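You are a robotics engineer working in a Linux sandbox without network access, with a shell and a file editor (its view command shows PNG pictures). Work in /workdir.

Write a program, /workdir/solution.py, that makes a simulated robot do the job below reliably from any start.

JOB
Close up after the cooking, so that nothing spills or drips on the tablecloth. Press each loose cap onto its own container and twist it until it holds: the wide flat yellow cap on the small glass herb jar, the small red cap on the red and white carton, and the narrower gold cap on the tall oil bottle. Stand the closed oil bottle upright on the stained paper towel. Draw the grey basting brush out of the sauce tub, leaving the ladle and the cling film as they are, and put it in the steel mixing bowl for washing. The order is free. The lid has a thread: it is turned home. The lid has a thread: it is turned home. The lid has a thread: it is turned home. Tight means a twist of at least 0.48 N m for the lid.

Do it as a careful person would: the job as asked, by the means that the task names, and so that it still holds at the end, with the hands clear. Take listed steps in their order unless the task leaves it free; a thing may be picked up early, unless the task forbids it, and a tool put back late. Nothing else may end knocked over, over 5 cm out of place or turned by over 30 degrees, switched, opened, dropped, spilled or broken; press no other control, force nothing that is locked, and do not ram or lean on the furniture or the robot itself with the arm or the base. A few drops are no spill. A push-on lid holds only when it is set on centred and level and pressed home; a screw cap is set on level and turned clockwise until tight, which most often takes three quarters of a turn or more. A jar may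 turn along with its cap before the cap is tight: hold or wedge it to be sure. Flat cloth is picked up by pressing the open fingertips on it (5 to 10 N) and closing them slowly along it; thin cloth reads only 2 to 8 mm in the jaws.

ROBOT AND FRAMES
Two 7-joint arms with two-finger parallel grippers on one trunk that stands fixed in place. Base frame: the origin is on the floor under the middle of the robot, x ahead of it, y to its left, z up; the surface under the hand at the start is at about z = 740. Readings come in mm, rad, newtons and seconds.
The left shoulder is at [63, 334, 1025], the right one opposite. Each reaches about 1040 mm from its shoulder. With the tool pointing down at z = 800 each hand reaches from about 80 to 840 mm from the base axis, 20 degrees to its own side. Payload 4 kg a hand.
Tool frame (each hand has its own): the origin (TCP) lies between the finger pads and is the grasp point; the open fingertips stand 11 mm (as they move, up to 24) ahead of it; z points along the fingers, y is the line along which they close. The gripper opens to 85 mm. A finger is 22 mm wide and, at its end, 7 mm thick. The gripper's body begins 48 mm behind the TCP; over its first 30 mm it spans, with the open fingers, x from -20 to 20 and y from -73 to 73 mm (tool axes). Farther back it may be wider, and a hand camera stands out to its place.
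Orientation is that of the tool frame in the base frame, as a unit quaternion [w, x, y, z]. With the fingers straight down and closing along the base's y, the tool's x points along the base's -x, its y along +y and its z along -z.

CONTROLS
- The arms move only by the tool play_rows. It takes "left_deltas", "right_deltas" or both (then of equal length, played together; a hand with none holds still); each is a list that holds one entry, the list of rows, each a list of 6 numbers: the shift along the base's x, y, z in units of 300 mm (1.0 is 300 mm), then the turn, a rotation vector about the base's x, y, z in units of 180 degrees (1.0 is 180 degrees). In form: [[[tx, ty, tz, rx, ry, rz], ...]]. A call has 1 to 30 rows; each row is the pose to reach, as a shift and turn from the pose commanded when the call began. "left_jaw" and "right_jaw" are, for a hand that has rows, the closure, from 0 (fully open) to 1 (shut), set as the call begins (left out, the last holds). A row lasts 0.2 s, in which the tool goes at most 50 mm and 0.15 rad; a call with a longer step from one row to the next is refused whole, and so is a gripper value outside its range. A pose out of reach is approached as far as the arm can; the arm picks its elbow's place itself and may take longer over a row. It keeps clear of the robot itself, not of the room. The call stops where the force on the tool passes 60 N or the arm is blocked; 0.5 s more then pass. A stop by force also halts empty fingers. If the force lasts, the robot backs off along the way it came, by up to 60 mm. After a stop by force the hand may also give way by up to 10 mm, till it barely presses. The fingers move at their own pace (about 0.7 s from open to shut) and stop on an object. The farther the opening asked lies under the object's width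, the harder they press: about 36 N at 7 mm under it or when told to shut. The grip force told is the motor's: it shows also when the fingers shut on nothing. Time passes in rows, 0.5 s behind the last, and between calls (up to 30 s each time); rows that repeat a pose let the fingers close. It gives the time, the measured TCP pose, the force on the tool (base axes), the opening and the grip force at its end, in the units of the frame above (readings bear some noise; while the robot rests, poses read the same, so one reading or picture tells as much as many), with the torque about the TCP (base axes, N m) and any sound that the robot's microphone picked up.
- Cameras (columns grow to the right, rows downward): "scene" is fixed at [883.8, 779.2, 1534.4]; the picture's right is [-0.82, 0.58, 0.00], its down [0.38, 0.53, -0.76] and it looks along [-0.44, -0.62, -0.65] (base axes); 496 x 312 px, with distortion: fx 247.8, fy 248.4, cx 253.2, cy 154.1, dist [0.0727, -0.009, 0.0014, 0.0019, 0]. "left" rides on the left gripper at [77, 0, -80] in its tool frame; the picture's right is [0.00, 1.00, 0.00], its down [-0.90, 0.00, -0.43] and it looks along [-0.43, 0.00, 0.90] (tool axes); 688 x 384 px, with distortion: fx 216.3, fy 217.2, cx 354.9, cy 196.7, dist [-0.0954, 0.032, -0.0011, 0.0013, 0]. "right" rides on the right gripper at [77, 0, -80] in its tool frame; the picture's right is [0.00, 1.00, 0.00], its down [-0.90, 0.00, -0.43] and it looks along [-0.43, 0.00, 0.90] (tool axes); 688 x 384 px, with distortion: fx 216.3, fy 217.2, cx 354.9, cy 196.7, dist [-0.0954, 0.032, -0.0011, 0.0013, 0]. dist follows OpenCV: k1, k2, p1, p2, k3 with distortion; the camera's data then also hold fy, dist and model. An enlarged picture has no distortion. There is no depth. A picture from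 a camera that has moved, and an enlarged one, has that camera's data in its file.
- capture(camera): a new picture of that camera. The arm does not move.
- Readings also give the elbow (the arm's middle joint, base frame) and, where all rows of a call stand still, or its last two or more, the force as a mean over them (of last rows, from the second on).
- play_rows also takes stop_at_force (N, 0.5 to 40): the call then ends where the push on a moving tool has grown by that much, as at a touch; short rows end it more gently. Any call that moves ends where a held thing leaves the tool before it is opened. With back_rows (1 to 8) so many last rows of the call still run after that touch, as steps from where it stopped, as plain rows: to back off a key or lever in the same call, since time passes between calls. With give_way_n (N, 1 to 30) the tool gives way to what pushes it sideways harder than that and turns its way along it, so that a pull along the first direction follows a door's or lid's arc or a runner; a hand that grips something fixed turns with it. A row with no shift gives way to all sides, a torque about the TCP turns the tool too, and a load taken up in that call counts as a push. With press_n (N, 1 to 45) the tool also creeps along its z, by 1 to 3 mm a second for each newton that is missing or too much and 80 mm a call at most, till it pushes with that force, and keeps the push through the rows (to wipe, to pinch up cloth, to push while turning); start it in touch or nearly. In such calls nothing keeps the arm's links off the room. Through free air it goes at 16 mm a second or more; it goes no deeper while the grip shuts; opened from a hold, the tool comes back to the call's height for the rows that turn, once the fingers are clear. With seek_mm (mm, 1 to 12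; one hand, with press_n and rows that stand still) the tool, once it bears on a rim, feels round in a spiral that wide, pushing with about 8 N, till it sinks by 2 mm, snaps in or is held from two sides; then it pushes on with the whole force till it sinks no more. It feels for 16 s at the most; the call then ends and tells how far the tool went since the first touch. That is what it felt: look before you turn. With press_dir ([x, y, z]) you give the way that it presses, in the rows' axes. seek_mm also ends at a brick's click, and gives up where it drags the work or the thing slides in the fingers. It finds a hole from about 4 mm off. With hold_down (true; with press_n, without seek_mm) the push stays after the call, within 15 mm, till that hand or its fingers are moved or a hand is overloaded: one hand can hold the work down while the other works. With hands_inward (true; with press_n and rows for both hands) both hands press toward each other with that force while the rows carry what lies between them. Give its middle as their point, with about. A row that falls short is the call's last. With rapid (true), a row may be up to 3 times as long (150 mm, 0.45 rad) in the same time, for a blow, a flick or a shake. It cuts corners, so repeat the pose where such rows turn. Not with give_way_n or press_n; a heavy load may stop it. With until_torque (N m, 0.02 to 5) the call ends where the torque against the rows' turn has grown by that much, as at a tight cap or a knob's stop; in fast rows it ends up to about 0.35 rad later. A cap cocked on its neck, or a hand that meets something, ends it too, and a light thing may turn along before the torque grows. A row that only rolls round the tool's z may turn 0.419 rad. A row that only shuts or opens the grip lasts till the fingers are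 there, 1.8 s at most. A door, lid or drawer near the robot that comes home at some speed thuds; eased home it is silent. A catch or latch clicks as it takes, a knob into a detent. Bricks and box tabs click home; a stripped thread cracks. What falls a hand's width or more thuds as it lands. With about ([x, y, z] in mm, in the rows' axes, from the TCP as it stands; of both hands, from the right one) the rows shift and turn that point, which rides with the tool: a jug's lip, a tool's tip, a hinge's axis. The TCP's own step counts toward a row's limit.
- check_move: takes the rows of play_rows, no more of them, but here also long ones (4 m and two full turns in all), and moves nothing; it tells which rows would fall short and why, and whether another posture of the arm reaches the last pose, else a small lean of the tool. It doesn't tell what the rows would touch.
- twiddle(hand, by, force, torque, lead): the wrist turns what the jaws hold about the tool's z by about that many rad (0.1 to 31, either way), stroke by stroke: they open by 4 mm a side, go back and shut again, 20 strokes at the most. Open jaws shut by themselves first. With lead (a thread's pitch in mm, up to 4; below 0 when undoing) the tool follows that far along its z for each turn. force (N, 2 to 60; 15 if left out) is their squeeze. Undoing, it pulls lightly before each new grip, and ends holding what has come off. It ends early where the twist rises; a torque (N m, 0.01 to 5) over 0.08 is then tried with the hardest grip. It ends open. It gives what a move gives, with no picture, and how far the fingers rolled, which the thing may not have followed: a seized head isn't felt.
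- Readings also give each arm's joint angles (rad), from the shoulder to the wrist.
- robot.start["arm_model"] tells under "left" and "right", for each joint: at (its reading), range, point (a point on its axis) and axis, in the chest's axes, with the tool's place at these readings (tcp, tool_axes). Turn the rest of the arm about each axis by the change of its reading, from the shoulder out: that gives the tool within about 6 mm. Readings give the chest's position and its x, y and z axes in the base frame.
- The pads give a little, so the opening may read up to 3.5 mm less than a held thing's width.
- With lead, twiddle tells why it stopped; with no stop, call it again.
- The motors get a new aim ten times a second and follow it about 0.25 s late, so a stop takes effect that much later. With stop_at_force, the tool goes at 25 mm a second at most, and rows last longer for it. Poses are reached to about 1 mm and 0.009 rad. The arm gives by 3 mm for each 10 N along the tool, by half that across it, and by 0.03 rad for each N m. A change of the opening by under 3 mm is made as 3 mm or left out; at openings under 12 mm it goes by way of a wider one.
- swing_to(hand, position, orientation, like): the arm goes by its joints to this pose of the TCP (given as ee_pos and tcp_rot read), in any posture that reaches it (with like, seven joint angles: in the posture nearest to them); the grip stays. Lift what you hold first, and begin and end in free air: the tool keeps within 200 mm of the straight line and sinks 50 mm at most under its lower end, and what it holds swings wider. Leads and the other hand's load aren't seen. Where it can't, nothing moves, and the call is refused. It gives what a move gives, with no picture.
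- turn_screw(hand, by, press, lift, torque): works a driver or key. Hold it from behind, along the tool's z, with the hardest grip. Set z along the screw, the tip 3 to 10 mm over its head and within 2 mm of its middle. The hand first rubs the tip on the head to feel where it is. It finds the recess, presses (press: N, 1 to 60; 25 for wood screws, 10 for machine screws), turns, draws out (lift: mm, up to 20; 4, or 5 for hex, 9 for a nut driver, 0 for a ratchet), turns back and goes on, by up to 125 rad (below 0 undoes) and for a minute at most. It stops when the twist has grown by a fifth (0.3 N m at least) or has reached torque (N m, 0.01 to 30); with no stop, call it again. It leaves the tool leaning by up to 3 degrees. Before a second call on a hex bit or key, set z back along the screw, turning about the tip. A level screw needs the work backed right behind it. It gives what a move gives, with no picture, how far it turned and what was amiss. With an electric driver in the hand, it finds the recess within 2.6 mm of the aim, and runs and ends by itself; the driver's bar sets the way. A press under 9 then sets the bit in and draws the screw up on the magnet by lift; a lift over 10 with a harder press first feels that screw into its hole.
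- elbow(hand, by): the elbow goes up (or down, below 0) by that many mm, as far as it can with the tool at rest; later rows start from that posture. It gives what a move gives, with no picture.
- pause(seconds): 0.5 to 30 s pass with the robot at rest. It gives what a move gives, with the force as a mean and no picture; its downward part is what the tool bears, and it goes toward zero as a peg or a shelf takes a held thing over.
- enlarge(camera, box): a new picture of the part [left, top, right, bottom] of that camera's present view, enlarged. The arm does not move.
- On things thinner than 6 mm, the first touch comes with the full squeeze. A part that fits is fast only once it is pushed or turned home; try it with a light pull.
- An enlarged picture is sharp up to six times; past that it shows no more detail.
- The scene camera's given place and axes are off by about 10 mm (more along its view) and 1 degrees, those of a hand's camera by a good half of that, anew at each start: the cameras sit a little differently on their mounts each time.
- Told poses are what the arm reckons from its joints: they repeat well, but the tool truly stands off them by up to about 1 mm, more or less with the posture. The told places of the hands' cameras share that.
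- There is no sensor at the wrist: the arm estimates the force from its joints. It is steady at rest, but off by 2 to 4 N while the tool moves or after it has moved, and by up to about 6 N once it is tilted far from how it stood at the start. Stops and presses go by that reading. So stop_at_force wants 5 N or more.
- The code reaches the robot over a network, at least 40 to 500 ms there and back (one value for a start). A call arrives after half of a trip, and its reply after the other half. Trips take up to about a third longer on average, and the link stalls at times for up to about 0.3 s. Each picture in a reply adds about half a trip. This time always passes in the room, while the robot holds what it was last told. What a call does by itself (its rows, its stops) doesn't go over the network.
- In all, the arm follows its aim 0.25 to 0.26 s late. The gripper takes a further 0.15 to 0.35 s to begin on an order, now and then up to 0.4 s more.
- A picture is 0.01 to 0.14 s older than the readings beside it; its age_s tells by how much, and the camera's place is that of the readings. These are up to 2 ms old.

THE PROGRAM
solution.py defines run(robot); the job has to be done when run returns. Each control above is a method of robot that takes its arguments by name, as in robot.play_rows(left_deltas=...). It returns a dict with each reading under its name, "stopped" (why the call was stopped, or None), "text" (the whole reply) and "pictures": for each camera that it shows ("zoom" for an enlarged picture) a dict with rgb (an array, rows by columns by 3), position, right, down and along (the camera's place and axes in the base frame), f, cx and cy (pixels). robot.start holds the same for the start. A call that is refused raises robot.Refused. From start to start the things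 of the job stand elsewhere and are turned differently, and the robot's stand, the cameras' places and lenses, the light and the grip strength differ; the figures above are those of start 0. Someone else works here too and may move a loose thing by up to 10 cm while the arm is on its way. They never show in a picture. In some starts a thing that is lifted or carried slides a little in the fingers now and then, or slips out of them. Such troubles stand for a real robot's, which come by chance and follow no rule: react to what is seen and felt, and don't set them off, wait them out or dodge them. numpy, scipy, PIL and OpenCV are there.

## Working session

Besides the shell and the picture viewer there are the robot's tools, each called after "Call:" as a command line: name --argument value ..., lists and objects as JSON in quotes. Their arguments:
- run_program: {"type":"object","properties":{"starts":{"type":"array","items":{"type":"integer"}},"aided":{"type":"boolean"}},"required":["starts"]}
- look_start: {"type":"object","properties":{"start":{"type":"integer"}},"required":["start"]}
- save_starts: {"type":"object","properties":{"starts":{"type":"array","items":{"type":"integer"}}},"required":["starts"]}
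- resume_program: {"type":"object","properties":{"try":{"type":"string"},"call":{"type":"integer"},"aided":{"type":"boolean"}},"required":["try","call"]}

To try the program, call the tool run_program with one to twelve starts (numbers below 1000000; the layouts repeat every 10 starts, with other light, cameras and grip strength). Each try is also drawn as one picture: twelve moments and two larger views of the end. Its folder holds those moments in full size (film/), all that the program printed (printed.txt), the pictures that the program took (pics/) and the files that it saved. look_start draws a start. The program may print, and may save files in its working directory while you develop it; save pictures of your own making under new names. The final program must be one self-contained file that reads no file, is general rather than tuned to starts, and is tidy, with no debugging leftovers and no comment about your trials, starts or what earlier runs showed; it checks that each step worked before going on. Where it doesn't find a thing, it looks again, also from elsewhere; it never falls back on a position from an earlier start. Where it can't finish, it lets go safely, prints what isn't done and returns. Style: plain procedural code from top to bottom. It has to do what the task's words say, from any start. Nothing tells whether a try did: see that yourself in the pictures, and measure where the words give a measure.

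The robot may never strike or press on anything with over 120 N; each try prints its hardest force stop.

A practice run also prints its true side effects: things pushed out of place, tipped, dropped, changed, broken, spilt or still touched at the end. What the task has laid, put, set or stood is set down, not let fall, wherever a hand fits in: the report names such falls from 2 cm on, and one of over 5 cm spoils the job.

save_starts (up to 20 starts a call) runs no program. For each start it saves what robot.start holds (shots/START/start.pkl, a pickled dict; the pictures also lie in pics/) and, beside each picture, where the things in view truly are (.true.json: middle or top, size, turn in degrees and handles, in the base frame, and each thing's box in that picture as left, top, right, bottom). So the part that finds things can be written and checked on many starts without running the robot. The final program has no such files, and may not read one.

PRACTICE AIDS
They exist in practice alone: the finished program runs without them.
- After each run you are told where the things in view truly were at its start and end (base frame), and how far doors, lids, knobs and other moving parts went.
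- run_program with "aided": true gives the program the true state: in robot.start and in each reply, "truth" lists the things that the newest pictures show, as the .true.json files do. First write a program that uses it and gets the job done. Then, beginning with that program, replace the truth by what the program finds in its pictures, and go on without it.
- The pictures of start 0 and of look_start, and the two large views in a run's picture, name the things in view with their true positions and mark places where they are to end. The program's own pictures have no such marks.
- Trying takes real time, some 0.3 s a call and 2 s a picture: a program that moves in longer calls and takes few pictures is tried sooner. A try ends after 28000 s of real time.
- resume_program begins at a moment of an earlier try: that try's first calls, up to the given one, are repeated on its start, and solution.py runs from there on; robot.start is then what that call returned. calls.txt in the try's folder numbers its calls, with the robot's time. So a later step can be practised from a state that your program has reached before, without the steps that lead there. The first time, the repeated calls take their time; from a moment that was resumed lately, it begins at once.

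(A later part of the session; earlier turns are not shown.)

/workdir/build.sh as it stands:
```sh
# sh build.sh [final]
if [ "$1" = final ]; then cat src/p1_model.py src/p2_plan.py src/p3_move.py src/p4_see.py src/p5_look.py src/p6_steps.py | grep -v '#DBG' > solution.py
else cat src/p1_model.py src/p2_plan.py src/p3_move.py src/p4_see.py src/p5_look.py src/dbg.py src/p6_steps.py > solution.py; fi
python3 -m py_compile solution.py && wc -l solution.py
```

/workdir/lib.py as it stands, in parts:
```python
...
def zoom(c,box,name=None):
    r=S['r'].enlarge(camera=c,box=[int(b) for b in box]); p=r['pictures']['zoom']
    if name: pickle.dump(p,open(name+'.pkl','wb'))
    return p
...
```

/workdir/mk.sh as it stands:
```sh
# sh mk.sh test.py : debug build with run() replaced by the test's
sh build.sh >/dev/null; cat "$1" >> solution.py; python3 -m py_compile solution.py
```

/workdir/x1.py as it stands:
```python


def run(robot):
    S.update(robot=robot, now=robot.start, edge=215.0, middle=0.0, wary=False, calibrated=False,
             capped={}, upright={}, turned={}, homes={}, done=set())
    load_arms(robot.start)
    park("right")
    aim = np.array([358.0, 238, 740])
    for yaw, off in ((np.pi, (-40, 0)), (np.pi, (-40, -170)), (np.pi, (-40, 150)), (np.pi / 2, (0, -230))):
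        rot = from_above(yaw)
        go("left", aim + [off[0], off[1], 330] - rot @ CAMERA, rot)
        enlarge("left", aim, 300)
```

Call:
resume_program --try "030_start80" --call 1

```text
start 80: the program crashed; ended at 18 s after 4 calls; force stops 0; side effects: none; picture: runs/032_start80/film.png
truly, at the start (base frame, mm): spice jar middle [244.0, -149.0, 790.0], turned -22.0 degrees; passata carton middle [419.0, -215.0, 806.0], turned 0.0 degrees; olive oil bottle middle [337.0, -285.0, 884.0], turned -173.0 degrees; stained paper towel middle [358.0, 238.0, 741.0], its own corners [[233.0, 123.0, 740.0], [483.0, 125.0, 741.0], [482.0, 353.0, 740.0], [230.0, 351.0, 740.0]], 100% lying open; basting brush middle [639.0, 443.0, 837.0], turned -11.0 degrees; steel mixing bowl middle [313.0, -490.0, 795.0], turned 4.0 degrees
truly, at the end (base frame, mm): spice jar middle [244.0, -149.0, 790.0], turned -22.0 degrees; passata carton middle [419.0, -215.0, 806.0], turned 0.0 degrees; olive oil bottle middle [337.0, -285.0, 884.0], turned -173.0 degrees; stained paper towel middle [358.0, 238.0, 741.0], its own corners [[233.0, 123.0, 740.0], [483.0, 125.0, 741.0], [482.0, 353.0, 740.0], [230.0, 351.0, 740.0]], 100% lying open; basting brush middle [639.0, 443.0, 837.0], turned -11.0 degrees; steel mixing bowl middle [313.0, -490.0, 795.0], turned 4.0 degrees; clean paper towel middle [378.0, 205.0, 740.0], its own corners [[264.0, 90.0, 740.0], [492.0, 90.0, 740.0], [492.0, 320.0, 740.0], [264.0, 320.0, 740.0]], 100% lying open; bacon rasher middle [330.0, 457.0, 764.0]; lid middle [330.0, 20.0, 749.0], turned 0.0 degrees; bacon rasher middle [318.0, 500.0, 765.0]; cling film middle [537.0, 411.0, 817.0], turned -7.0 degrees; bacon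 rasher middle [400.0, 475.0, 765.0]; round wooden board middle [345.0, 508.0, 748.0], turned 20.0 degrees; cast-iron skillet middle [360.0, 570.0, 783.0], turned 73.0 degrees; bacon rasher middle [347.0, 536.0, 765.0]; egg yolk middle [557.0, 210.0, 749.0]
Traceback (most recent call last):
  File "solution.py", line 1726, in run
    enlarge("left", aim, 300)
    ~~~~~~~^^^^^^^^^^^^^^^^^^
  File "solution.py", line 1000, in enlarge
    lens = dict(S["robot"].start["pictures"][hand], hand=hand, position=pos + rot @ CAMERA,
                ~~~~~~~~~~~~~~~~~~~~~~~~~~~~^^^^^^
KeyError: 'left'
```

```bash
cd /workdir && sed -i 's/^    park("right")$/    robot.start["pictures"] = dict(robot.capture(camera="left")["pictures"]); park("right")/' x1.py && sh mk.sh x1.py; echo ok
```

```text
ok
```

Call:
resume_program --try "030_start80" --call 1

```text
start 80: the program ran to its end; ended at 31 s after 13 calls; force stops 0; side effects: none; picture: runs/033_start80/film.png
truly, at the start (base frame, mm): spice jar middle [244.0, -149.0, 790.0], turned -22.0 degrees; passata carton middle [419.0, -215.0, 806.0], turned 0.0 degrees; olive oil bottle middle [337.0, -285.0, 884.0], turned -173.0 degrees; stained paper towel middle [358.0, 238.0, 741.0], its own corners [[233.0, 123.0, 740.0], [483.0, 125.0, 741.0], [482.0, 353.0, 740.0], [230.0, 351.0, 740.0]], 100% lying open; basting brush middle [639.0, 443.0, 837.0], turned -11.0 degrees; steel mixing bowl middle [313.0, -490.0, 795.0], turned 4.0 degrees
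truly, at the end (base frame, mm): spice jar middle [244.0, -149.0, 790.0], turned -22.0 degrees; passata carton middle [419.0, -215.0, 806.0], turned 0.0 degrees; olive oil bottle middle [337.0, -285.0, 884.0], turned -173.0 degrees; stained paper towel middle [358.0, 238.0, 741.0], its own corners [[233.0, 123.0, 740.0], [483.0, 125.0, 741.0], [482.0, 353.0, 740.0], [230.0, 351.0, 740.0]], 100% lying open; basting brush middle [639.0, 443.0, 837.0], turned -11.0 degrees; steel mixing bowl middle [313.0, -490.0, 795.0], turned 4.0 degrees; lid middle [330.0, 20.0, 749.0], turned 0.0 degrees; clean paper towel middle [378.0, 205.0, 740.0], its own corners [[264.0, 90.0, 740.0], [492.0, 90.0, 740.0], [492.0, 320.0, 740.0], [264.0, 320.0, 740.0]], 100% lying open; lid middle [330.0, -80.0, 745.0], turned 0.0 degrees; burnt crumb middle [256.0, 220.0, 743.0], turned 95.0 degrees; egg yolk middle [557.0, 210.0, 749.0]; glass bowl middle [583.0, 221.0, 783.0], turned 0.0 degrees; piece of mozzarella middle [594.0, -25.0, 754.0], turned 167.0 degrees; piece of mozzarella middle [573.0, -91.0, 754.0], turned 114.0 degrees; egg yolk middle [599.0, 222.0, 749.0]; lid middle [330.0, -200.0, 750.0], turned 0.0 degrees
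```

```bash
cd /workdir && cp final_030.py solution.py && python3 - <<'EOF'
import cv2,numpy as np,glob
ims=[]
for f in sorted(glob.glob('runs/033_start80/pics/*zoom.png')):
    i=cv2.imread(f); g=cv2.GaussianBlur(i[...,2].astype(np.float32),(0,0),1.2); c=np.median(g[g.shape[0]//3:2*g.shape[0]//3,g.shape[1]//3:2*g.shape[1]//3])
    g=np.clip((g/c-1)*900+150,0,255).astype(np.uint8); ims.append(cv2.resize(g,(700,int(700*g.shape[0]/g.shape[1]))))
h=max(i.shape[0] for i in ims); ims=[np.pad(i,((0,h-i.shape[0]),(0,0))) for i in ims]
cv2.imwrite('o.png',np.vstack([np.hstack(ims[:2]),np.hstack(ims[2:4])]))
EOF
```

```text
(no output)
```

View /workdir/o.png

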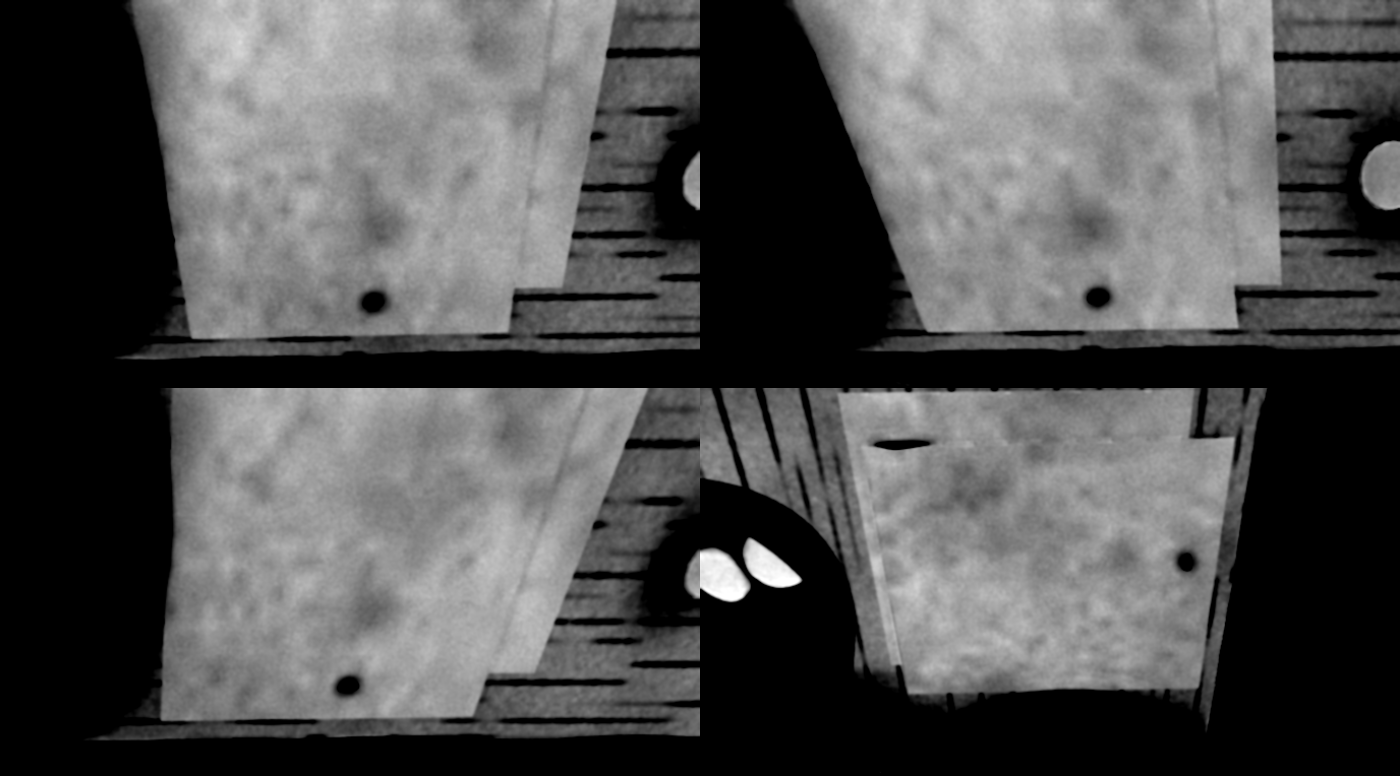

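```bash
cd /workdir; md5sum solution.py final_030.py; wc -l solution.py src/*.py; grep -n "^def " src/p6_steps.py
```

```text
c2f3148fef1e6a98946b9f257be54059  solution.py
c2f3148fef1e6a98946b9f257be54059  final_030.py
  1669 solution.py
    17 src/dbg.py
   268 src/p1_model.py
   340 src/p2_plan.py
   166 src/p3_move.py
   212 src/p4_see.py
   255 src/p5_look.py
   456 src/p6_steps.py
  3383 total
5:def squeeze(hand):
16:def approach(hand, name, grip):
27:def take(hand, name, grip):
32:def measure_and_take(name, plan):
44:def lower(hand, pos, rot, margin=20.0):
53:def release(hand):
70:def back_off():
83:def put_down():
99:def carry(hand, name, route):
128:def move_container(name, place):
138:def hold_for(name):
145:def make_room(name):
157:def stand_bottle():
169:def roll_hand(angle, pace, sink=0.0, **options):
175:def on_rim(name):
181:def depth_on(name):
185:def over_mouth(name, hold):
191:def check_cap(cap):
196:def press_home(name):
206:def set_cap_on(name, hold):
232:def grip_loose_cap(name):
245:def regrip(name, angle):
253:def ease_sideways():
262:def twist_between_hands():
267:def twist_home(name, twist):
295:def close(name):
317:def plan_brush_grip(hand):
333:def lift_brush(hand):
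351:def plan_laying(hand, held, places):
367:def lay_brush(hand, held, places):
377:def places_in_bowl():
383:def places_on_towel():
387:def move_brush():
408:def bottle_is_on_towel():
413:def open_steps():
428:def run(robot):
```

```bash
cd /workdir; cat src/p6_steps.py
```

```text
# ---------------------------------------------------------------- taking and letting go

def squeeze(hand):
    """Shut the fingers on what the hand has come for, gently on the carton."""
    grip = S[hand]["grip"]
    grip["shut"] = grip["width"] - 5 if grip["name"] == "carton" else 0.0
    got = set_jaws(hand, grip["shut"])
    log("took " + grip["name"], hand)  #DBG
    under, over = {"brush": (8, 8)}.get(grip["name"], (3.5, 1.2) if grip["name"] in CAPS else (4.5, 4.5))
    if not still_held(hand) or not -under < got - grip["width"] < over:
        raise Trouble(f"the {grip['name']} is not in the fingers")


def approach(hand, name, grip):
    """Bring the open fingers round a thing by the planned way."""
    set_jaws(hand, grip["opening"])
    go(hand, grip["before"], grip["rot"], grip["q"])
    S[hand]["grip"] = dict(grip, name=name)
    back = grip["before"] - grip["pos"]
    move(hand, grip["pos"] + back * (28 if name in CAPS else 55) / np.linalg.norm(back), grip["rot"])
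    move(hand, grip["pos"], grip["rot"], stop_at_force=12)
    settle(hand, grip["pos"], grip["rot"])


def take(hand, name, grip):
    approach(hand, name, grip)
    squeeze(hand)


def measure_and_take(name, plan):
    """Plan a grip, measure the thing with the hand turned as for that grip, plan again and take it."""
    grip = plan()
    locate(name, grip and grip.get("yaw"))
    grip = plan()
    if grip is None:
        raise Trouble(f"no room to take the {name}")
    park(OTHER[grip["hand"]])
    take(grip["hand"], name, grip)
    return grip


def lower(hand, pos, rot, margin=20.0):
    """Bring what the hand carries down until it bears, about where the tool is at that pose."""
    if pose(hand)[0][2] > pos[2] + margin:
        move(hand, pos + margin * UP, rot, pace=25)
    travel(hand, [pos - margin * UP], [rot], pace=3, stop_at_force=7)
    log("lowered", hand)  #DBG
    S[hand]["load"] = NOTHING


def release(hand):
    """Open the fingers and draw them away as they came, or more steeply where that way is not free."""
    grip, S[hand]["grip"], S[hand]["load"] = S[hand]["grip"], None, NOTHING
    if grip is None:
        return
    set_jaws(hand, grip["opening"])
    pos, rot = pose(hand)
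    back = grip["before"] - grip["pos"]
    back = rot @ grip["rot"].T @ back if back[:2].any() else back
    ends, gaps = [pos + share * back + (1 - share) * 130 * UP for share in (1, 0.6, 0.25, 0)], []
    for end in ends:
        way = follow(hand, joints(hand), np.linspace(pos, end, 5)[1:], rot)
        gaps.append(-1e3 if way is None else
                    arm_gap(hand, way[1:], grip["opening"], without=(grip["name"],), table=False).min())
    travel(hand, [ends[np.argmax(np.minimum(gaps, 3))]], [rot], pace=25)


def back_off():
    """Stand down a container and let go of all that bears on the table; a lifted cap or brush stays in hand."""
    for hand in HANDS[::-1]:
        grip, (pos, rot) = S[hand]["grip"], pose(hand)
        lifted = still_held(hand) and len(S[hand]["load"]) > 0
        if lifted and grip["name"] not in CAP_OF:
            travel(hand, [pos + 50 * UP], [rot], stop_at_force=25)
            continue
        if lifted:
            travel(hand, [np.r_[pos[:2], grip["pos"][2] - 20]], [rot], pace=4, stop_at_force=7)
        release(hand)


def put_down():
    """Return a cap or brush that is still in hand to where it was picked up."""
    for hand in HANDS[::-1]:
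        grip = S[hand]["grip"]
        if still_held(hand):
            go(hand, grip["before"], grip["rot"], grip["q"])
            lower(hand, grip["pos"], grip["rot"])
            if grip["name"] in CAPS:
                THINGS[grip["name"]] = [grip["pos"][0], grip["pos"][1], 0.0]
        release(hand)
        if grip is not None:
            park(hand)


# ---------------------------------------------------------------- containers

def carry(hand, name, route):
    """Lift a gripped container, carry it low over the table and stand it down.

    A container that slips lands between the fingers and would be dragged over, so the hand dips at
    each step of the way and stops if it feels the table. Off the bare table it then goes back.
    """
    if route is None:
        raise Trouble(f"no way to carry the {name}")
    S[hand]["load"] = np.array([[0.0, 0.0, 0.0, 20.0]])
    points = (route["tcps"][:, None] + np.outer(BOB, UP)).reshape(-1, 3)
    rots = np.repeat(route["tools"], len(BOB), axis=0)
    stopped = travel(hand, points[:1], rots[:1], pace=12)
    log("lifted %s %d" % (name, route["lift"]), hand)  #DBG
    stopped = stopped or travel(hand, points[1:-1], rots[1:-1], stop_at_force=9)
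    log("carried " + name, hand)  #DBG
    if stopped and still_held(hand) and route["lift"] > LIFTS[0]:
        gone = np.linalg.norm(route["tcps"] - pose(hand)[0], axis=1).argmin()
        travel(hand, route["tcps"][gone::-1] + LIFTS[1] * UP, route["tools"][gone::-1], pace=20)
    pos, rot = pose(hand)
    spun = rot @ rots[0].T
    foot = pos + spun @ np.r_[THINGS[name][:2] - points[0, :2], 0]
    THINGS[name] = [foot[0], foot[1], THINGS[name][2] + np.arctan2(spun[1, 0], spun[0, 0])]
    if stopped or not still_held(hand):
        raise Trouble(f"the {name} no longer hangs free in the fingers")
    lower(hand, route["tcps"][-1] - route["lift"] * UP, route["tools"][-1])
    release(hand)
    locate(name)


def move_container(name, place):
    """Move a container along the table."""
    def plan():
        return next(filter(None, (plan_shift(name, place, GRIP_ROOM - 2, *way) for way in CARRIES)), None)

    grip = measure_and_take(name, plan)
    hand = grip["hand"]
    carry(hand, name, plan_carry(hand, joints(hand), name, grip["width"], place, [grip["spin"]], LIFTS, CARRY_ROOM - 3))


def hold_for(name):
    hold = plan_hold(name, HOLD_ROOM) or plan_hold(name, HOLD_ROOM - 4)
    if hold is None:
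        raise Trouble(f"no room to hold the {name}")
    return hold


def make_room(name):
    """Move containers aside until there is room for the work on this one; returns the hold for it."""
    for _ in range(5):
        room = plan_room(name)
        if room is None:
            break
        note("room", room)  #DBG
        S["homes"].setdefault(room[0], THINGS[room[0]])
        move_container(*room)
    return hold_for(name)


def stand_bottle():
    if not still_held("left"):
        locate("bottle")
        hold = make_room("bottle")
        park("right")
        take("left", "bottle", hold)
    park("right")
    carry("left", "bottle", plan_way_to_towel(joints("left"), LIFTS, CARRY_ROOM - 3))


# ---------------------------------------------------------------- caps

def roll_hand(angle, pace, sink=0.0, **options):
    """Turn the right hand clockwise about the upright."""
    count = int(abs(angle) / pace) + 1
    return play("right", np.linspace(0, 1, count + 1)[1:, None] * [0, 0, -sink / 300, 0, 0, -angle / np.pi], **options)


def on_rim(name):
    """Where the right TCP is when the foot of the cap that it holds is level with the container's rim."""
    diameter, tips = TOP_GRIPS[CAP_OF[name]]
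    return at(THINGS[name], TOP_HEIGHT[name] + tips + tip_length(diameter))


def depth_on(name):
    return on_rim(name)[2] - pose("right")[0][2]


def over_mouth(name, hold):
    """The right hand's pose and posture a little over a container, ready to twist."""
    pos, rot = on_rim(name) + 40 * UP, from_above(hold["twist"]["yaw"])
    return pos, rot, inverse("right", pos, rot, hold["twist"]["q"])[0][0]


def check_cap(cap):
    if not still_held("right") or cap_has_slid(cap):
        raise Trouble(f"the {cap} has slipped in the fingers")


def press_home(name):
    """Press the cap down over the neck, feeling for it if the cap bears on the rim."""
    for options in ({}, {"seek_mm": 5}, {}):
        play("right", np.zeros((2 if options else 12, 6)), press_n=10, **options)
        log("press %.1f %s" % (depth_on(name), options))  #DBG
        if -2.5 < depth_on(name) - CAP_DEPTH[name] < 6:
            return
    raise Trouble(f"the {CAP_OF[name]} does not go over the neck of the {name}")


def set_cap_on(name, hold):
    """Pick the cap up, lower it onto its container, hold that and press the cap over the neck."""
    cap = CAP_OF[name]
    grip = measure_and_take(cap, lambda: plan_top_grip(cap, GRIP_ROOM - 2))
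    del THINGS[cap]
    S["right"]["load"] = np.array([[0.0, 0.0, 15.0, 21.0]])
    move("right", grip["pos"] + 40 * UP, pace=15)
    check_cap(cap)
    locate(name, hold["twist"]["yaw"])
    hold = hold_for(name)
    z = hold["rot"][:, 2]; note(f"hold {name} az{np.degrees(np.arctan2(z[1], z[0])):.0f} dip{np.degrees(np.arcsin(-z[2])):.0f} {'up' if hold['rot'][2, 0] > 0 else 'dn'} z{hold['pos'][2] - 740:.0f} w{hold['width']:.0f} st{hold['twist']['stroke']:.1f} used {hold['twist']['used']:.1f} yaw {hold['twist']['yaw']:.2f}")  #DBG
    pos, rot, q = over_mouth(name, hold)
    go("right", pos, rot, q)
    check_cap(cap)
    move("right", on_rim(name) + 4 * UP, rot, pace=15, stop_at_force=12)
    settle("right", on_rim(name) + 4 * UP, rot)
    if not travel("right", [on_rim(name) - (CAP_DEPTH[name] + 9) * UP], [rot], pace=2, stop_at_force=7):
        raise Trouble(f"the {name} is not under its cap")
    log("touch %.1f" % depth_on(name))  #DBG
    check_cap(cap)
    take("left", name, hold)
    press_home(name)
    S["right"]["load"], S["turned"][name] = NOTHING, 0.0
    return hold


def grip_loose_cap(name):
    """Hold a container whose cap already sits on it, and grip the cap."""
    locate(name)
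    hold, diameter = hold_for(name), CAPS[CAP_OF[name]][0]
    before, rot, q = over_mouth(name, hold)
    approach("right", CAP_OF[name], {"pos": on_rim(name) - CAP_DEPTH[name] * UP, "before": before, "rot": rot, "q": q,
                                     "width": diameter, "opening": diameter + 12})
    take("left", name, hold)
    squeeze("right")
    play("right", np.zeros((2, 6)), press_n=10, seek_mm=3)
    return hold


def regrip(name, angle):
    """Let go of the cap, turn the hand by that angle and grip it again."""
    set_jaws("right", CAPS[CAP_OF[name]][0] + 10)
    roll_hand(angle, 0.3)
    roll_hand(0, 1, sink=CAP_DEPTH[name] - depth_on(name))
    squeeze("right")


def ease_sideways():
    """Give way to a sideways push on the cap, which would keep its thread from taking."""
    for _ in range(2):
        push = np.array(S["now"]["right_wrist_force"][:2])
        if np.hypot(*push) > 5:
            play("right", [np.r_[0.25 * push / 300, 0, 0, 0, 0]])
            log("eased")  #DBG


def twist_between_hands():
    """The twist on the cap, as the mean of what the two hands feel."""
    return (S["now"]["right_torque"][2] - S["now"]["left_torque"][2]) / 2


def twist_home(name, twist):
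    """Turn the cap clockwise, stroke by stroke, until it is tight."""
    rest, used, total, slow, felt = twist_between_hands(), twist["used"], 0.0, 0, []
    while total < 3 * np.pi and slow < (9 if name == "jar" else 14):
        if twist["stroke"] - used < 0.1:
            if not slow:
                ease_sideways()
            regrip(name, -used)
            rest, used = (rest + twist_between_hands()) / 2, 0.0
        if not slow:
            ease_sideways()
        before = yaw_of(pose("right")[1])
        reply = roll_hand(0.06, 0.031) if slow else roll_hand(twist["stroke"] - used, 0.1, until_torque=0.35)
        if not (still_held("right") and still_held("left")):
            raise Trouble(f"the {name} or its cap has left the fingers")
        step = wrapped(before - yaw_of(pose("right")[1]))
        used, total = used + step, total + step
        felt.append(twist_between_hands() - rest)
        log("twist %.2f depth %.1f felt %.2f" % (total, depth_on(name), felt[-1]))  #DBG
        if np.mean(felt[-2:]) > TIGHT - 0.05 and felt[-1] > TIGHT:
            break
        slow = slow + 1 if reply["stopped"] or max(felt[-2:]) > 0.25 or slow == 1 else 0
    S["turned"][name] = S["turned"].get(name, 0.0) + total
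    if np.mean(sorted(felt)[-2:]) < TIGHT_ENOUGH:
        raise Trouble(f"the cap of the {name} does not come tight")
    print(f"The cap of the {name} is tight: {max(felt):.2f} N m after {S['turned'][name]:.1f} rad.")


def close(name):
    require(name)
    if S["capped"][name]:
        locate(name)
    if not S["capped"][name]:
        require(CAP_OF[name])
    hold = make_room(name)
    hold = grip_loose_cap(name) if S["capped"][name] else set_cap_on(name, hold)
    S["capped"][name] = True
    twist_home(name, hold["twist"])
    release("right")
    locate(name)
    if not S["capped"][name]:
        raise Trouble(f"the cap is not on the {name}")
    S["done"].add(name)
    if name == "bottle":
        stand_bottle()
    release("left")


# ---------------------------------------------------------------- brush

def plan_brush_grip(hand):
    """A grip from above, or None: on the handle, or on the thicker neck where a rim lies close under the brush."""
    neck, yaw = S["brush"]
    height = neck[2] - TABLE
    on_handle = [(at(neck + reach * heading(yaw), 3 if height < 25 else height - 8), 10.0) for reach in (24, 50)]
    for rot in from_above(yaw + np.array([np.pi, 0])):
        for tips, width in [(neck - 2 * UP, 29.0)] if height > 60 else on_handle:
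            pos = tips + tip_length(width) * UP
            q = free_posture(hand, pos + 130 * UP, rot)
            way = None if q is None else follow(hand, q, [pos + 60 * UP, pos], rot)
            if way is not None and np.abs(way[:, 6]).max() < 2.8 and \
                    gap_to_prisms(arm_spheres(hand, way, width + 20), prisms(THINGS)).min() > 4:
                return {"pos": pos, "before": pos + 130 * UP, "rot": rot, "q": q, "width": width, "opening": width + 20}
    return None


def lift_brush(hand):
    """Pick the brush up; returns its neck and its axes in the tool frame."""
    locate_brush(hand)
    (neck, yaw), grip = S["brush"], plan_brush_grip(hand)
    if grip is None:
        raise Trouble("the brush is out of reach")
    take(hand, "brush", grip)
    reaches = np.arange(-70, 180, 20)
    spine = neck + reaches[:, None] * heading(yaw)
    S[hand]["load"] = np.c_[(spine - grip["pos"]) @ grip["rot"], np.where(reaches < 10, 20, 10)]
    move(hand, grip["pos"] + 30 * UP, pace=8)
    move(hand, grip["before"], pace=25)
    log("lifted brush", hand)  #DBG
    if not still_held(hand):
        raise Trouble("the brush has slipped")
    return grip["rot"].T @ (neck - grip["pos"]), grip["rot"].T @ turned(UP, yaw)


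def plan_laying(hand, held, places):
    """The first of the places for the brush (neck, yaw, slope) that the hand can serve: it and the hand's pose."""
    opening = S[hand]["grip"]["opening"]
    for neck, yaw, slope in places:
        rot = turned(UP, yaw) @ turned([0, 1, 0], -slope) @ held[1].T
        pos = neck - rot @ held[0]
        if gap_to_bowl(placed(hand_spheres(opening), pos + np.outer([-12, 20, 60], UP), [rot] * 3)) < 6:
            continue
        q = free_posture(hand, pos + 145 * UP, rot)
        way = None if q is None else follow(hand, q, [pos + 60 * UP, pos], rot)
        if way is not None and np.abs(way[:, 6]).max() < 2.8 and \
                gap_to_prisms(arm_spheres(hand, way, opening), prisms(set(THINGS) - {"bowl"})).min() > 15:
            return (neck, yaw), pos, rot, q
    raise Trouble("no room to lay the brush down")


def lay_brush(hand, held, places):
    S["brush"], pos, rot, q = plan_laying(hand, held, places)
    note("lay", S["brush"])  #DBG
    go(hand, pos + 145 * UP, rot, q)
    if not still_held(hand):
        raise Trouble("the brush has slipped")
    lower(hand, pos, rot, 25)
    release(hand)


def places_in_bowl():
    """Bristles on the bottom and handle on the rim, pointing away from the other things if it can."""
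    yaws = sorted(np.radians(np.arange(-180, 180, 20)), key=lambda yaw: -np.cos(yaw + 1.3))
    return [(at(THINGS["bowl"], 60) + 12 * heading(yaw), yaw, 0.48) for yaw in yaws]


def places_on_towel():
    return [(at(THINGS["towel"], 10) + [-10, -20, 0], yaw, 0.0) for yaw in (-0.95, -0.75, -1.2, 0.0, 3.14, 2.25, 0.75)]


def move_brush():
    """Bring the brush to the bowl; where that takes another hand or grip, it goes by way of the stained towel."""
    if not brush_is_in_bowl():
        find_brush()
        if plan_brush_grip("right") is None:
            park("right")
            lay_brush("left", lift_brush("left"), places_on_towel())
            park("left")
        held = lift_brush("right")
        locate("bowl")
        lay_brush("right", held, places_in_bowl() + places_on_towel())
        neck, yaw = S["brush"]
        THINGS["brush"] = [*(neck + 75 * heading(yaw))[:2], yaw]
        if not brush_is_in_bowl():
            del THINGS["brush"]
            raise Trouble("the brush is not in the bowl")
    S["done"].add("brush")


# ---------------------------------------------------------------- the job

def bottle_is_on_towel():
    seen = "bottle" in THINGS and "towel" in THINGS and S["upright"].get("bottle")
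    return seen and np.abs(np.subtract(THINGS["bottle"], THINGS["towel"])[:2]).max() < 65


def open_steps():
    """What is still to do, in order: what is amiss, the step that mends it and its arguments."""
    steps = [] if "brush" in S["done"] else [("the brush is not in the bowl", move_brush, ())]
    steps += [(f"the {name} is not closed", close, (name,)) for name in CAP_OF
              if name not in S["done"] or not S["capped"].get(name)]
    if not bottle_is_on_towel():
        steps.append(("the bottle does not stand on the towel", stand_bottle if "bottle" in S["done"] else None, ()))
    steps += [(f"the {name} is not to be seen standing", None, ()) for name in CAP_OF if name not in THINGS]
    for name, home in reversed(list(S["homes"].items())):
        away = np.subtract(THINGS.get(name, home), home)
        if name != "bottle" and (np.hypot(*away[:2]) > 25 or abs(wrapped(away[2], np.pi)) > 0.25):
            steps.append((f"the {name} is not back in its place", move_container, (name, home)))
    return steps


def run(robot):
    S.update(robot=robot, now=robot.start, edge=200.0, middle=0.0, wary=False, calibrated=False,
             capped={}, upright={}, turned={}, homes={}, done=set())
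    load_arms(robot.start)
    tried = []
    for attempt in range(6 * TRIES):
        try:
            if not S["calibrated"]:
                calibrate_cameras(LOOKOUT_SHIFTS[attempt % len(LOOKOUT_SHIFTS)])
            back_off()
            survey()
            put_down()
            steps = [step for step in open_steps() if step[1] and tried.count(step[0]) < TRIES]
            if not steps:
                break
            lack, step, arguments = steps[0]
            tried.append(lack)
            note("STEP", lack)  #DBG
            step(*arguments)
        except (Trouble, robot.Refused) as trouble:
            note("TROUBLE", trouble)  #DBG
            print(f"Looking again: {trouble}.")
    for step, arguments in ((back_off, ()), (put_down, ()), (park, ("left",)), (park, ("right",))):
        try:
            step(*arguments)
        except (Trouble, robot.Refused) as trouble:
            print(f"While clearing the hands: {trouble}.")
    undone = [lack for lack, _, _ in open_steps()]
    print("Not done: " + "; ".join(undone) + "." if undone else "Done.")
```

```bash
cd /workdir; cat src/p5_look.py; cat t8.py; cat layouts.py | head -50
```

```text
# ---------------------------------------------------------------- looking

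def capture(hand):
    picture = act("capture", camera=hand)["pictures"][hand]
    save(picture, "wide")  #DBG
    return developed(picture, hand)


def enlarge(hand, point, span):
    """An enlarged picture of about span mm round a point."""
    pos, rot = pose(hand)
    lens = dict(S["robot"].start["pictures"][hand], hand=hand, position=pos + rot @ CAMERA,
                **dict(zip(("right", "down", "along"), CAMERA_AXES @ rot.T)))
    u, v = project(lens, point)
    half = max(span / 2 * lens["f"] / ((point - lens["position"]) @ lens["along"]), 32)
    box = np.clip((u - half * 1.3, v - half, u + half * 1.3, v + half), 0, np.shape(lens["rgb"])[1::-1] * 2)
    picture = act("enlarge", camera=hand, box=box.astype(int).tolist())["pictures"]["zoom"]
    save(picture, "zoom")  #DBG
    return developed(picture, hand)


def hover(hand, point, yaw=None, heights=(200, 280, 360, 430), room=25):
    """Bring a hand's camera straight above a point."""
    yaw = yaw_of(pose(hand)[1]) if yaw is None else yaw
    for height in heights:
        for turn in (0, 0.5, -0.5, 1, -1, 1.6, -1.6, 2.3, -2.3, 3.1):
            rot = from_above(yaw + turn)
            pos = point + UP * height - rot @ CAMERA
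            if gap_to_room(placed(hand_and_load(hand, jaw_width(hand)), pos, rot))[0] > room:
                q = free_posture(hand, pos, rot, room)
                if q is not None and abs(q[6]) < 2.7:
                    return go(hand, pos, rot, q, any_posture=True)
    raise Trouble(f"the {hand} hand has no place to look at {np.round(point)} from")


def require(*names):
    for name in names:
        if name not in THINGS:
            raise Trouble(f"the {name} is not to be seen")


def examine(name, yaw=None):
    """Measure a thing from straight above, and see whether it wears its cap; returns the picture, or None."""
    hand = "left" if THINGS[name][1] > S["middle"] + 170 else "right"
    hand = "right" if still_held("left") or still_held("right") else hand
    if S[OTHER[hand]]["grip"] is None and np.hypot(*(pose(OTHER[hand])[0][:2] - THINGS[name][:2])) < 250:
        park(OTHER[hand])
    for _ in range(3):
        aim = at(THINGS[name], TOP_HEIGHT[name])
        if name == "bowl":
            hover(hand, aim, yaw, (280, 360))
            picture, step = capture(hand), 1.5
        else:
            hover(hand, aim, yaw)
            picture, step = enlarge(hand, aim, 130), 0.4
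        fits = [search_near([picture], marks[name], aim, 45, step) for marks in (FROM_NEAR, CAPPED) if name in marks]
        best = int(np.argmax([score for _, _, score in fits]))
        place, _, score = fits[best]
        note("examine", name, np.round(place, 1), [round(f[2], 2) for f in fits])  #DBG
        if score < 0.42:
            return None
        if name in OUTLINES:
            turns = np.arange(0, np.pi if name == "carton" else np.pi / 2, 0.03)
            outline, _, centred = search_near([picture], OUTLINES[name], place, 1, 1, yaws=turns)
            place[2] = THINGS[name][2] + wrapped(outline[2] - THINGS[name][2], np.pi)
            S["upright"][name] = centred > 0.18
        THINGS[name], S["capped"][name] = place, best == 1
        if np.hypot(*(place[:2] - aim[:2])) < 8 * step / 0.4:
            return picture
    return None


def locate(name, yaw=None):
    require(name)
    picture = examine(name, yaw)
    if picture is None:
        raise Trouble(f"the {name} is no longer where it was")
    return picture


def look_from_above(hand, shift):
    places, pictures = LOOKOUTS[hand], []
    for place in places[::-1] if hand == "left" or pose(hand)[0][1] > places[1][1] else places:
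        go_high(hand, np.add(place, shift))
        pictures.append(capture(hand))
    return pictures


def look_round(shift):
    """Pictures of the whole table from high above."""
    for hand in HANDS:
        raise_hand(hand)
    try:
        pictures = look_from_above("left", shift)
    except Trouble:
        park("right")
        pictures = look_from_above("left", shift)
    return pictures + look_from_above("right", shift)


def find_table(pictures):
    """The table's near edge, and the towel, which tells where along the table the dishes stand."""
    xs = np.arange(100, 500, 2.0)
    white = np.median(level_map(pictures, xs, np.arange(-700, 300, 10.0), 0, "white"), axis=1)
    edge = xs[np.argmax(np.cumsum(0.5 - white))]
    towel, _, score = search(pictures, TOWEL, (edge + 100, -200), (edge + 250, 500), 4)
    note("towel", edge, np.round(towel), round(score, 2))  #DBG
    if score < 0.25:
        raise Trouble("the towel is not to be seen")
    THINGS["towel"] = towel
    S.update(edge=edge, middle=towel[1] - 238, towel_score=score)


def follow_towel(pictures):
    """Take up a new place of the towel where it shows there as plainly as at first."""
    place, _, score = search_near(pictures, TOWEL, THINGS["towel"], 110, 4)
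    note("towel", np.round(place), round(score, 2))  #DBG
    if score > 0.85 * S["towel_score"]:
        THINGS["towel"] = place


def sight(name, pictures, barred=()):
    """The likeliest place of a thing in pictures from high above, or None."""
    low, high = (S["edge"] - 10, -850), (S["edge"] + 340, S["middle"] + (100 if name == "bowl" else 380))
    place, _, score = search(pictures, FROM_AFAR[name], low, high, 4, barred=barred)
    note("find", name, np.round(place), round(score, 2))  #DBG
    return place if score > 0.2 else None


def calibrate(hand):
    """Look at the yellow cap from two heights and two opposite sides to learn how a camera sits."""
    park(OTHER[hand])
    aim, pictures = at(THINGS["yellow cap"], TOP_HEIGHT["yellow cap"]), []
    for height, yaw in ((400, -1.57), (200, -1.57), (200, 1.57), (400, 1.57)):
        hover(hand, aim, yaw, (height, height + 60, height + 160), 40)
        pictures.append(enlarge(hand, aim, 120))
    misfit = fit_camera(hand, pictures)
    note("calibrated", hand, S[hand]["camera"].round(3), round(misfit, 2))  #DBG
    if not misfit < 0.9:
        S[hand]["camera"] = np.zeros(6)
        raise Trouble(f"the pictures of the {hand} camera do not agree")


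def calibrate_cameras(shift):
    """Find the things roughly, calibrate both hand cameras and then measure the table."""
    views = pictures = look_round(shift)
    find_table(pictures)
    for name in FROM_AFAR:
        place = sight(name, pictures)
        if place is not None:
            THINGS[name] = place
        pictures = blanked(pictures, prisms([name]))
    require("bottle", "yellow cap")
    for hand in HANDS:
        calibrate(hand)
    THINGS.clear()
    find_table(views)
    S["calibrated"] = True


def find(name, pictures):
    """Search the pictures for a thing, and look closely at any likely place where it was not known to be."""
    known, barred = THINGS.pop(name, None), []
    while name not in THINGS and len(barred) < 3:
        place = sight(name, pictures, barred)
        if place is None:
            return
        if known is not None and np.hypot(place[0] - known[0], place[1] - known[1]) < 15:
            THINGS[name] = known
            return
        THINGS[name] = place[:2] + [0.0 if known is None else known[2]]
        if examine(name) is None:
            barred.append(THINGS.pop(name))


def is_loose(name):
    """Whether a thing should be on the table, being neither in hand nor on its container."""
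    in_hand = still_held("right") and S["right"]["grip"]["name"] == name
    return not in_hand and not any(cap == name and S["capped"].get(container) for container, cap in CAP_OF.items())


def survey():
    """Bring all that is known of the table up to date, looking from further places for what is missing."""
    missing = list(FROM_AFAR)
    for shift in LOOKOUT_SHIFTS:
        pictures = look_round(shift)
        follow_towel(pictures)
        for name in FROM_AFAR:
            if not is_loose(name):
                THINGS.pop(name, None)
            elif name in missing:
                find(name, pictures)
            pictures = blanked(pictures, prisms([name]))
        S["views"] = pictures
        for container, cap in CAP_OF.items():
            if container in THINGS and cap not in THINGS and is_loose(cap):
                examine(container)
        missing = [name for name in FROM_AFAR if name not in THINGS and is_loose(name)]
        if not missing:
            return


def cap_has_slid(cap):
    """Whether the cap in the right hand no longer reaches to both ends of its place between the fingers."""
    diameter, height = CAPS[cap]
    foot = tip_length(diameter) + TOP_GRIPS[cap][1]
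    near, far = np.array([diameter / 2, 0, foot]), np.array([-diameter / 2, 0, foot - height])
    along = (far - near) / np.linalg.norm(far - near)
    points = np.array([near + 5.3 * along, far - 1.2 * along])[:, None] + np.linspace(-2, 2, 9)[:, None] * [0, 1, 0]
    pos, rot = pose("right")
    logs = np.log(colours(enlarge("right", pos + rot @ [0, 0, 12], 75), pos + points @ rot.T).mean(1) + 0.01)
    tints = logs[:, 0] - logs[:, 1] if cap == "red cap" else logs[:, 1] - logs[:, 2]
    note("in hand", cap, tints.round(2))  #DBG
    return not tints.min() > 0.3


def find_brush():
    """Find the brush's neck and the heading of its handle in pictures of the whole table."""
    for shift in LOOKOUT_SHIFTS:
        pictures = look_round(shift) if any(shift) else S["views"]
        fits = [search(pictures, marks, (S["edge"], -850), (S["edge"] + 520, S["middle"] + 650), 4,
                       yaws=np.radians(np.arange(0, 360, 15)), rises=(10, 40, 70, 100)) for marks in BRUSH_VIEWS]
        place, height, score = max(fits, key=lambda fit: fit[2])
        note("find brush", np.round(place, 1), height, [round(fit[2], 2) for fit in fits])  #DBG
        if score > 0.3:
            S["brush"] = (at(place, height), place[2])
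            return
    raise Trouble("the brush is not to be seen")


def locate_brush(hand):
    """Measure the brush from both sides."""
    neck, yaw = S["brush"]
    pictures, fits = [], []
    for side in (-55, 55):
        hover(hand, neck - 30 * heading(yaw) + side * heading(yaw + np.pi / 2), heights=(270, 350, 430))
        pictures.append(enlarge(hand, neck - 30 * heading(yaw), 260))
    for marks in BRUSH_VIEWS:
        place, height, _ = search_near(pictures, marks, neck, 36, 2, yaws=yaw + np.radians(np.arange(-25, 26, 5)),
                                       rises=neck[2] - TABLE + np.arange(-24, 25, 6))
        fits.append(search_near(pictures, marks, place, 4, 0.8, yaws=place[2] + np.radians(np.arange(-4, 5, 2)),
                                rises=height + np.arange(-6, 7, 1.5)))
    place, height, score = max(fits, key=lambda fit: fit[2])
    note("brush", np.round(place, 2), height, [round(fit[2], 2) for fit in fits])  #DBG
    if score < 0.4:
        raise Trouble("the brush is no longer where it was")
    S["brush"] = (at(place, max(height, 9)), place[2])


def brush_is_in_bowl():
    score = search_near([locate("bowl")], patch(40, "slate", 11, 32, 42), THINGS["bowl"], 80, 2)[2]
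    note("in bowl", round(score, 2))  #DBG
    return score > 0.4
import sys,os,time,pickle
os.system("cat src/p[1-6]*.py | grep -v '#DBG' > m.py")
import m,numpy as np
from layouts import *
st=pickle.load(open('shots/0/start.pkl','rb')); m.S.update(wary=False,now=dict(st)); m.load_arms(st)
def put(h,q):
    p,r=(a[0] for a in m.forward(h,q)[:2]); x,y,z,w=m.Rotation.from_matrix(r).as_quat()
    m.S['now'].update({h+'_ee_pos':p,h+'_tcp_rot':[w,x,y,z],h+'_joint angles':q})
def parkh(h): put(h,m.postures(h,np.array(m.LOOKOUTS[h][0],float),m.from_above(np.pi,.3))[0]); m.S[h]['load']=m.NOTHING; m.S['now'][h+'_width']=85
def hold(h,grip):
    neck,yaw=m.S['brush']; m.S[h]['grip']=grip; put(h,grip['q']); m.S['now'][h+'_width']=grip['width']
    reaches = np.arange(-70, 180, 20)
    m.S[h]["load"] = np.c_[(neck + reaches[:, None] * m.heading(yaw) - grip["pos"]) @ grip["rot"], np.where(reaches < 10, 20, 10)]
    return grip["rot"].T @ (neck - grip["pos"]), grip["rot"].T @ m.turned(m.UP, yaw)
if __name__=='__main__':
 for i in range(int(sys.argv[1]),int(sys.argv[2])):
    m.THINGS.clear(); m.THINGS.update(layout(i)); tw=m.THINGS['towel']; tw[0]-=8; m.S['edge']=tw[0]-135; m.S['middle']=tw[1]-238; out=f'{i}: '
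    for h in m.HANDS: parkh(h)
    m.S['brush']=(np.array([tw[0]+241,tw[1]+216,837.]),6.11)
    g=m.plan_brush_grip('left'); held=hold('left',g); neck=m.at(tw,10)+[-10,-30,0]
    m.S['brush'],p,r,q=m.plan_laying('left',held,m.places_on_towel()); out+=f"towel yaw {m.S['brush'][1]:.2f} "
    parkh('left'); B=m.S['brush']
    for turn in (np.pi,):
        parkh('right'); m.S['brush']=B
        put('right',m.postures('right',np.array([350,100,1100.]),m.from_above(B[1]+turn))[0])
        g=m.plan_brush_grip('right')
        if g is None: out+='| no grip'; continue
        held=hold('right',g); out+=f"| cam {'handle' if held[1][0,0]>0 else 'bristle'} "
        try:
            b,p,r,q=m.plan_laying('right',held,m.places_in_bowl()); out+=f"yaw {np.degrees(b[1]):.0f} rim {m.gap_to_bowl(m.placed(m.hand_spheres(30),p,r)):.0f} "
        except m.Trouble as t: out+=str(t)
    print(out,flush=True)
import numpy as np
SH=[(0,0),(100,-50),(50,50),(0,-50),(50,50),(0,0),(0,0),(100,0),(50,50),(50,0)]
LAY=[((337,-285,-173),(419,-215,0),(244,-149),(313,-490)),((508,-356,-141),(519,-216,-134),(368,-206),(419,-608)),((441,-223,-81),(373,-86,-9),(316,14),(357,-475)),((268,-439,-24),(390,-132,-89),(248,-180),(348,-651)),((370,-230,86),(308,-64,167),(444,-62),(392,-478)),((286,-297,-30),(404,-38,-120),(248,-51),(315,-559)),((334,-276,14),(271,-173,-79),(388,-91),(353,-538)),((526,-240,-84),(349,-287,-158),(530,-122),(428,-612)),((435,-233,-164),(460,-90,0),(319,-84),(385,-477)),((377,-314,20),(460,-140,0),(378,-140),(397,-516))]
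def base(dx,dy): return {'yellow cap':[330+dx,20+dy,0],'red cap':[330+dx,-80+dy,0],'gold cap':[330+dx,-200+dy,0],'towel':[358+dx,238+dy,0]}
def layout(i):
    if i<10:
        b,c,j,w=LAY[i]; T=base(*SH[i])
        T.update(bottle=[b[0],b[1],np.radians(b[2])],carton=[c[0],c[1],np.radians(c[2])],jar=[*j,0],bowl=[*w,0]); return T
    import m
    rg=np.random.default_rng(i); dx,dy=rg.choice([0,50,100]),rg.choice([-50,0,50])
    while True:
        T=base(dx,dy); ok=True
        for n,xr,yr,r in (('bowl',(300,350),(-600,-490),115),('bottle',(265,430),(-390,-240),38),('carton',(248,420),(-290,-30),0),('jar',(244,430),(-200,-30),22)):
            p=[rg.uniform(*xr)+dx,rg.uniform(*yr)+dy,rg.uniform(-3.14,3.14)]
            sp=[[p[0],p[1],745,r]] if r else [[p[0]+k*15*np.cos(p[2]),p[1]+k*15*np.sin(p[2]),745,25] for k in(-1,1)]
            sh=[tuple(T[k])+m.SHAPES[k][0][:3]+(500,) for k in T if k in m.SHAPES]
            if m.gap_to_prisms(np.array([sp],float),sh)[0]<16: ok=False;break
            T[n]=p
        if ok: return T
```

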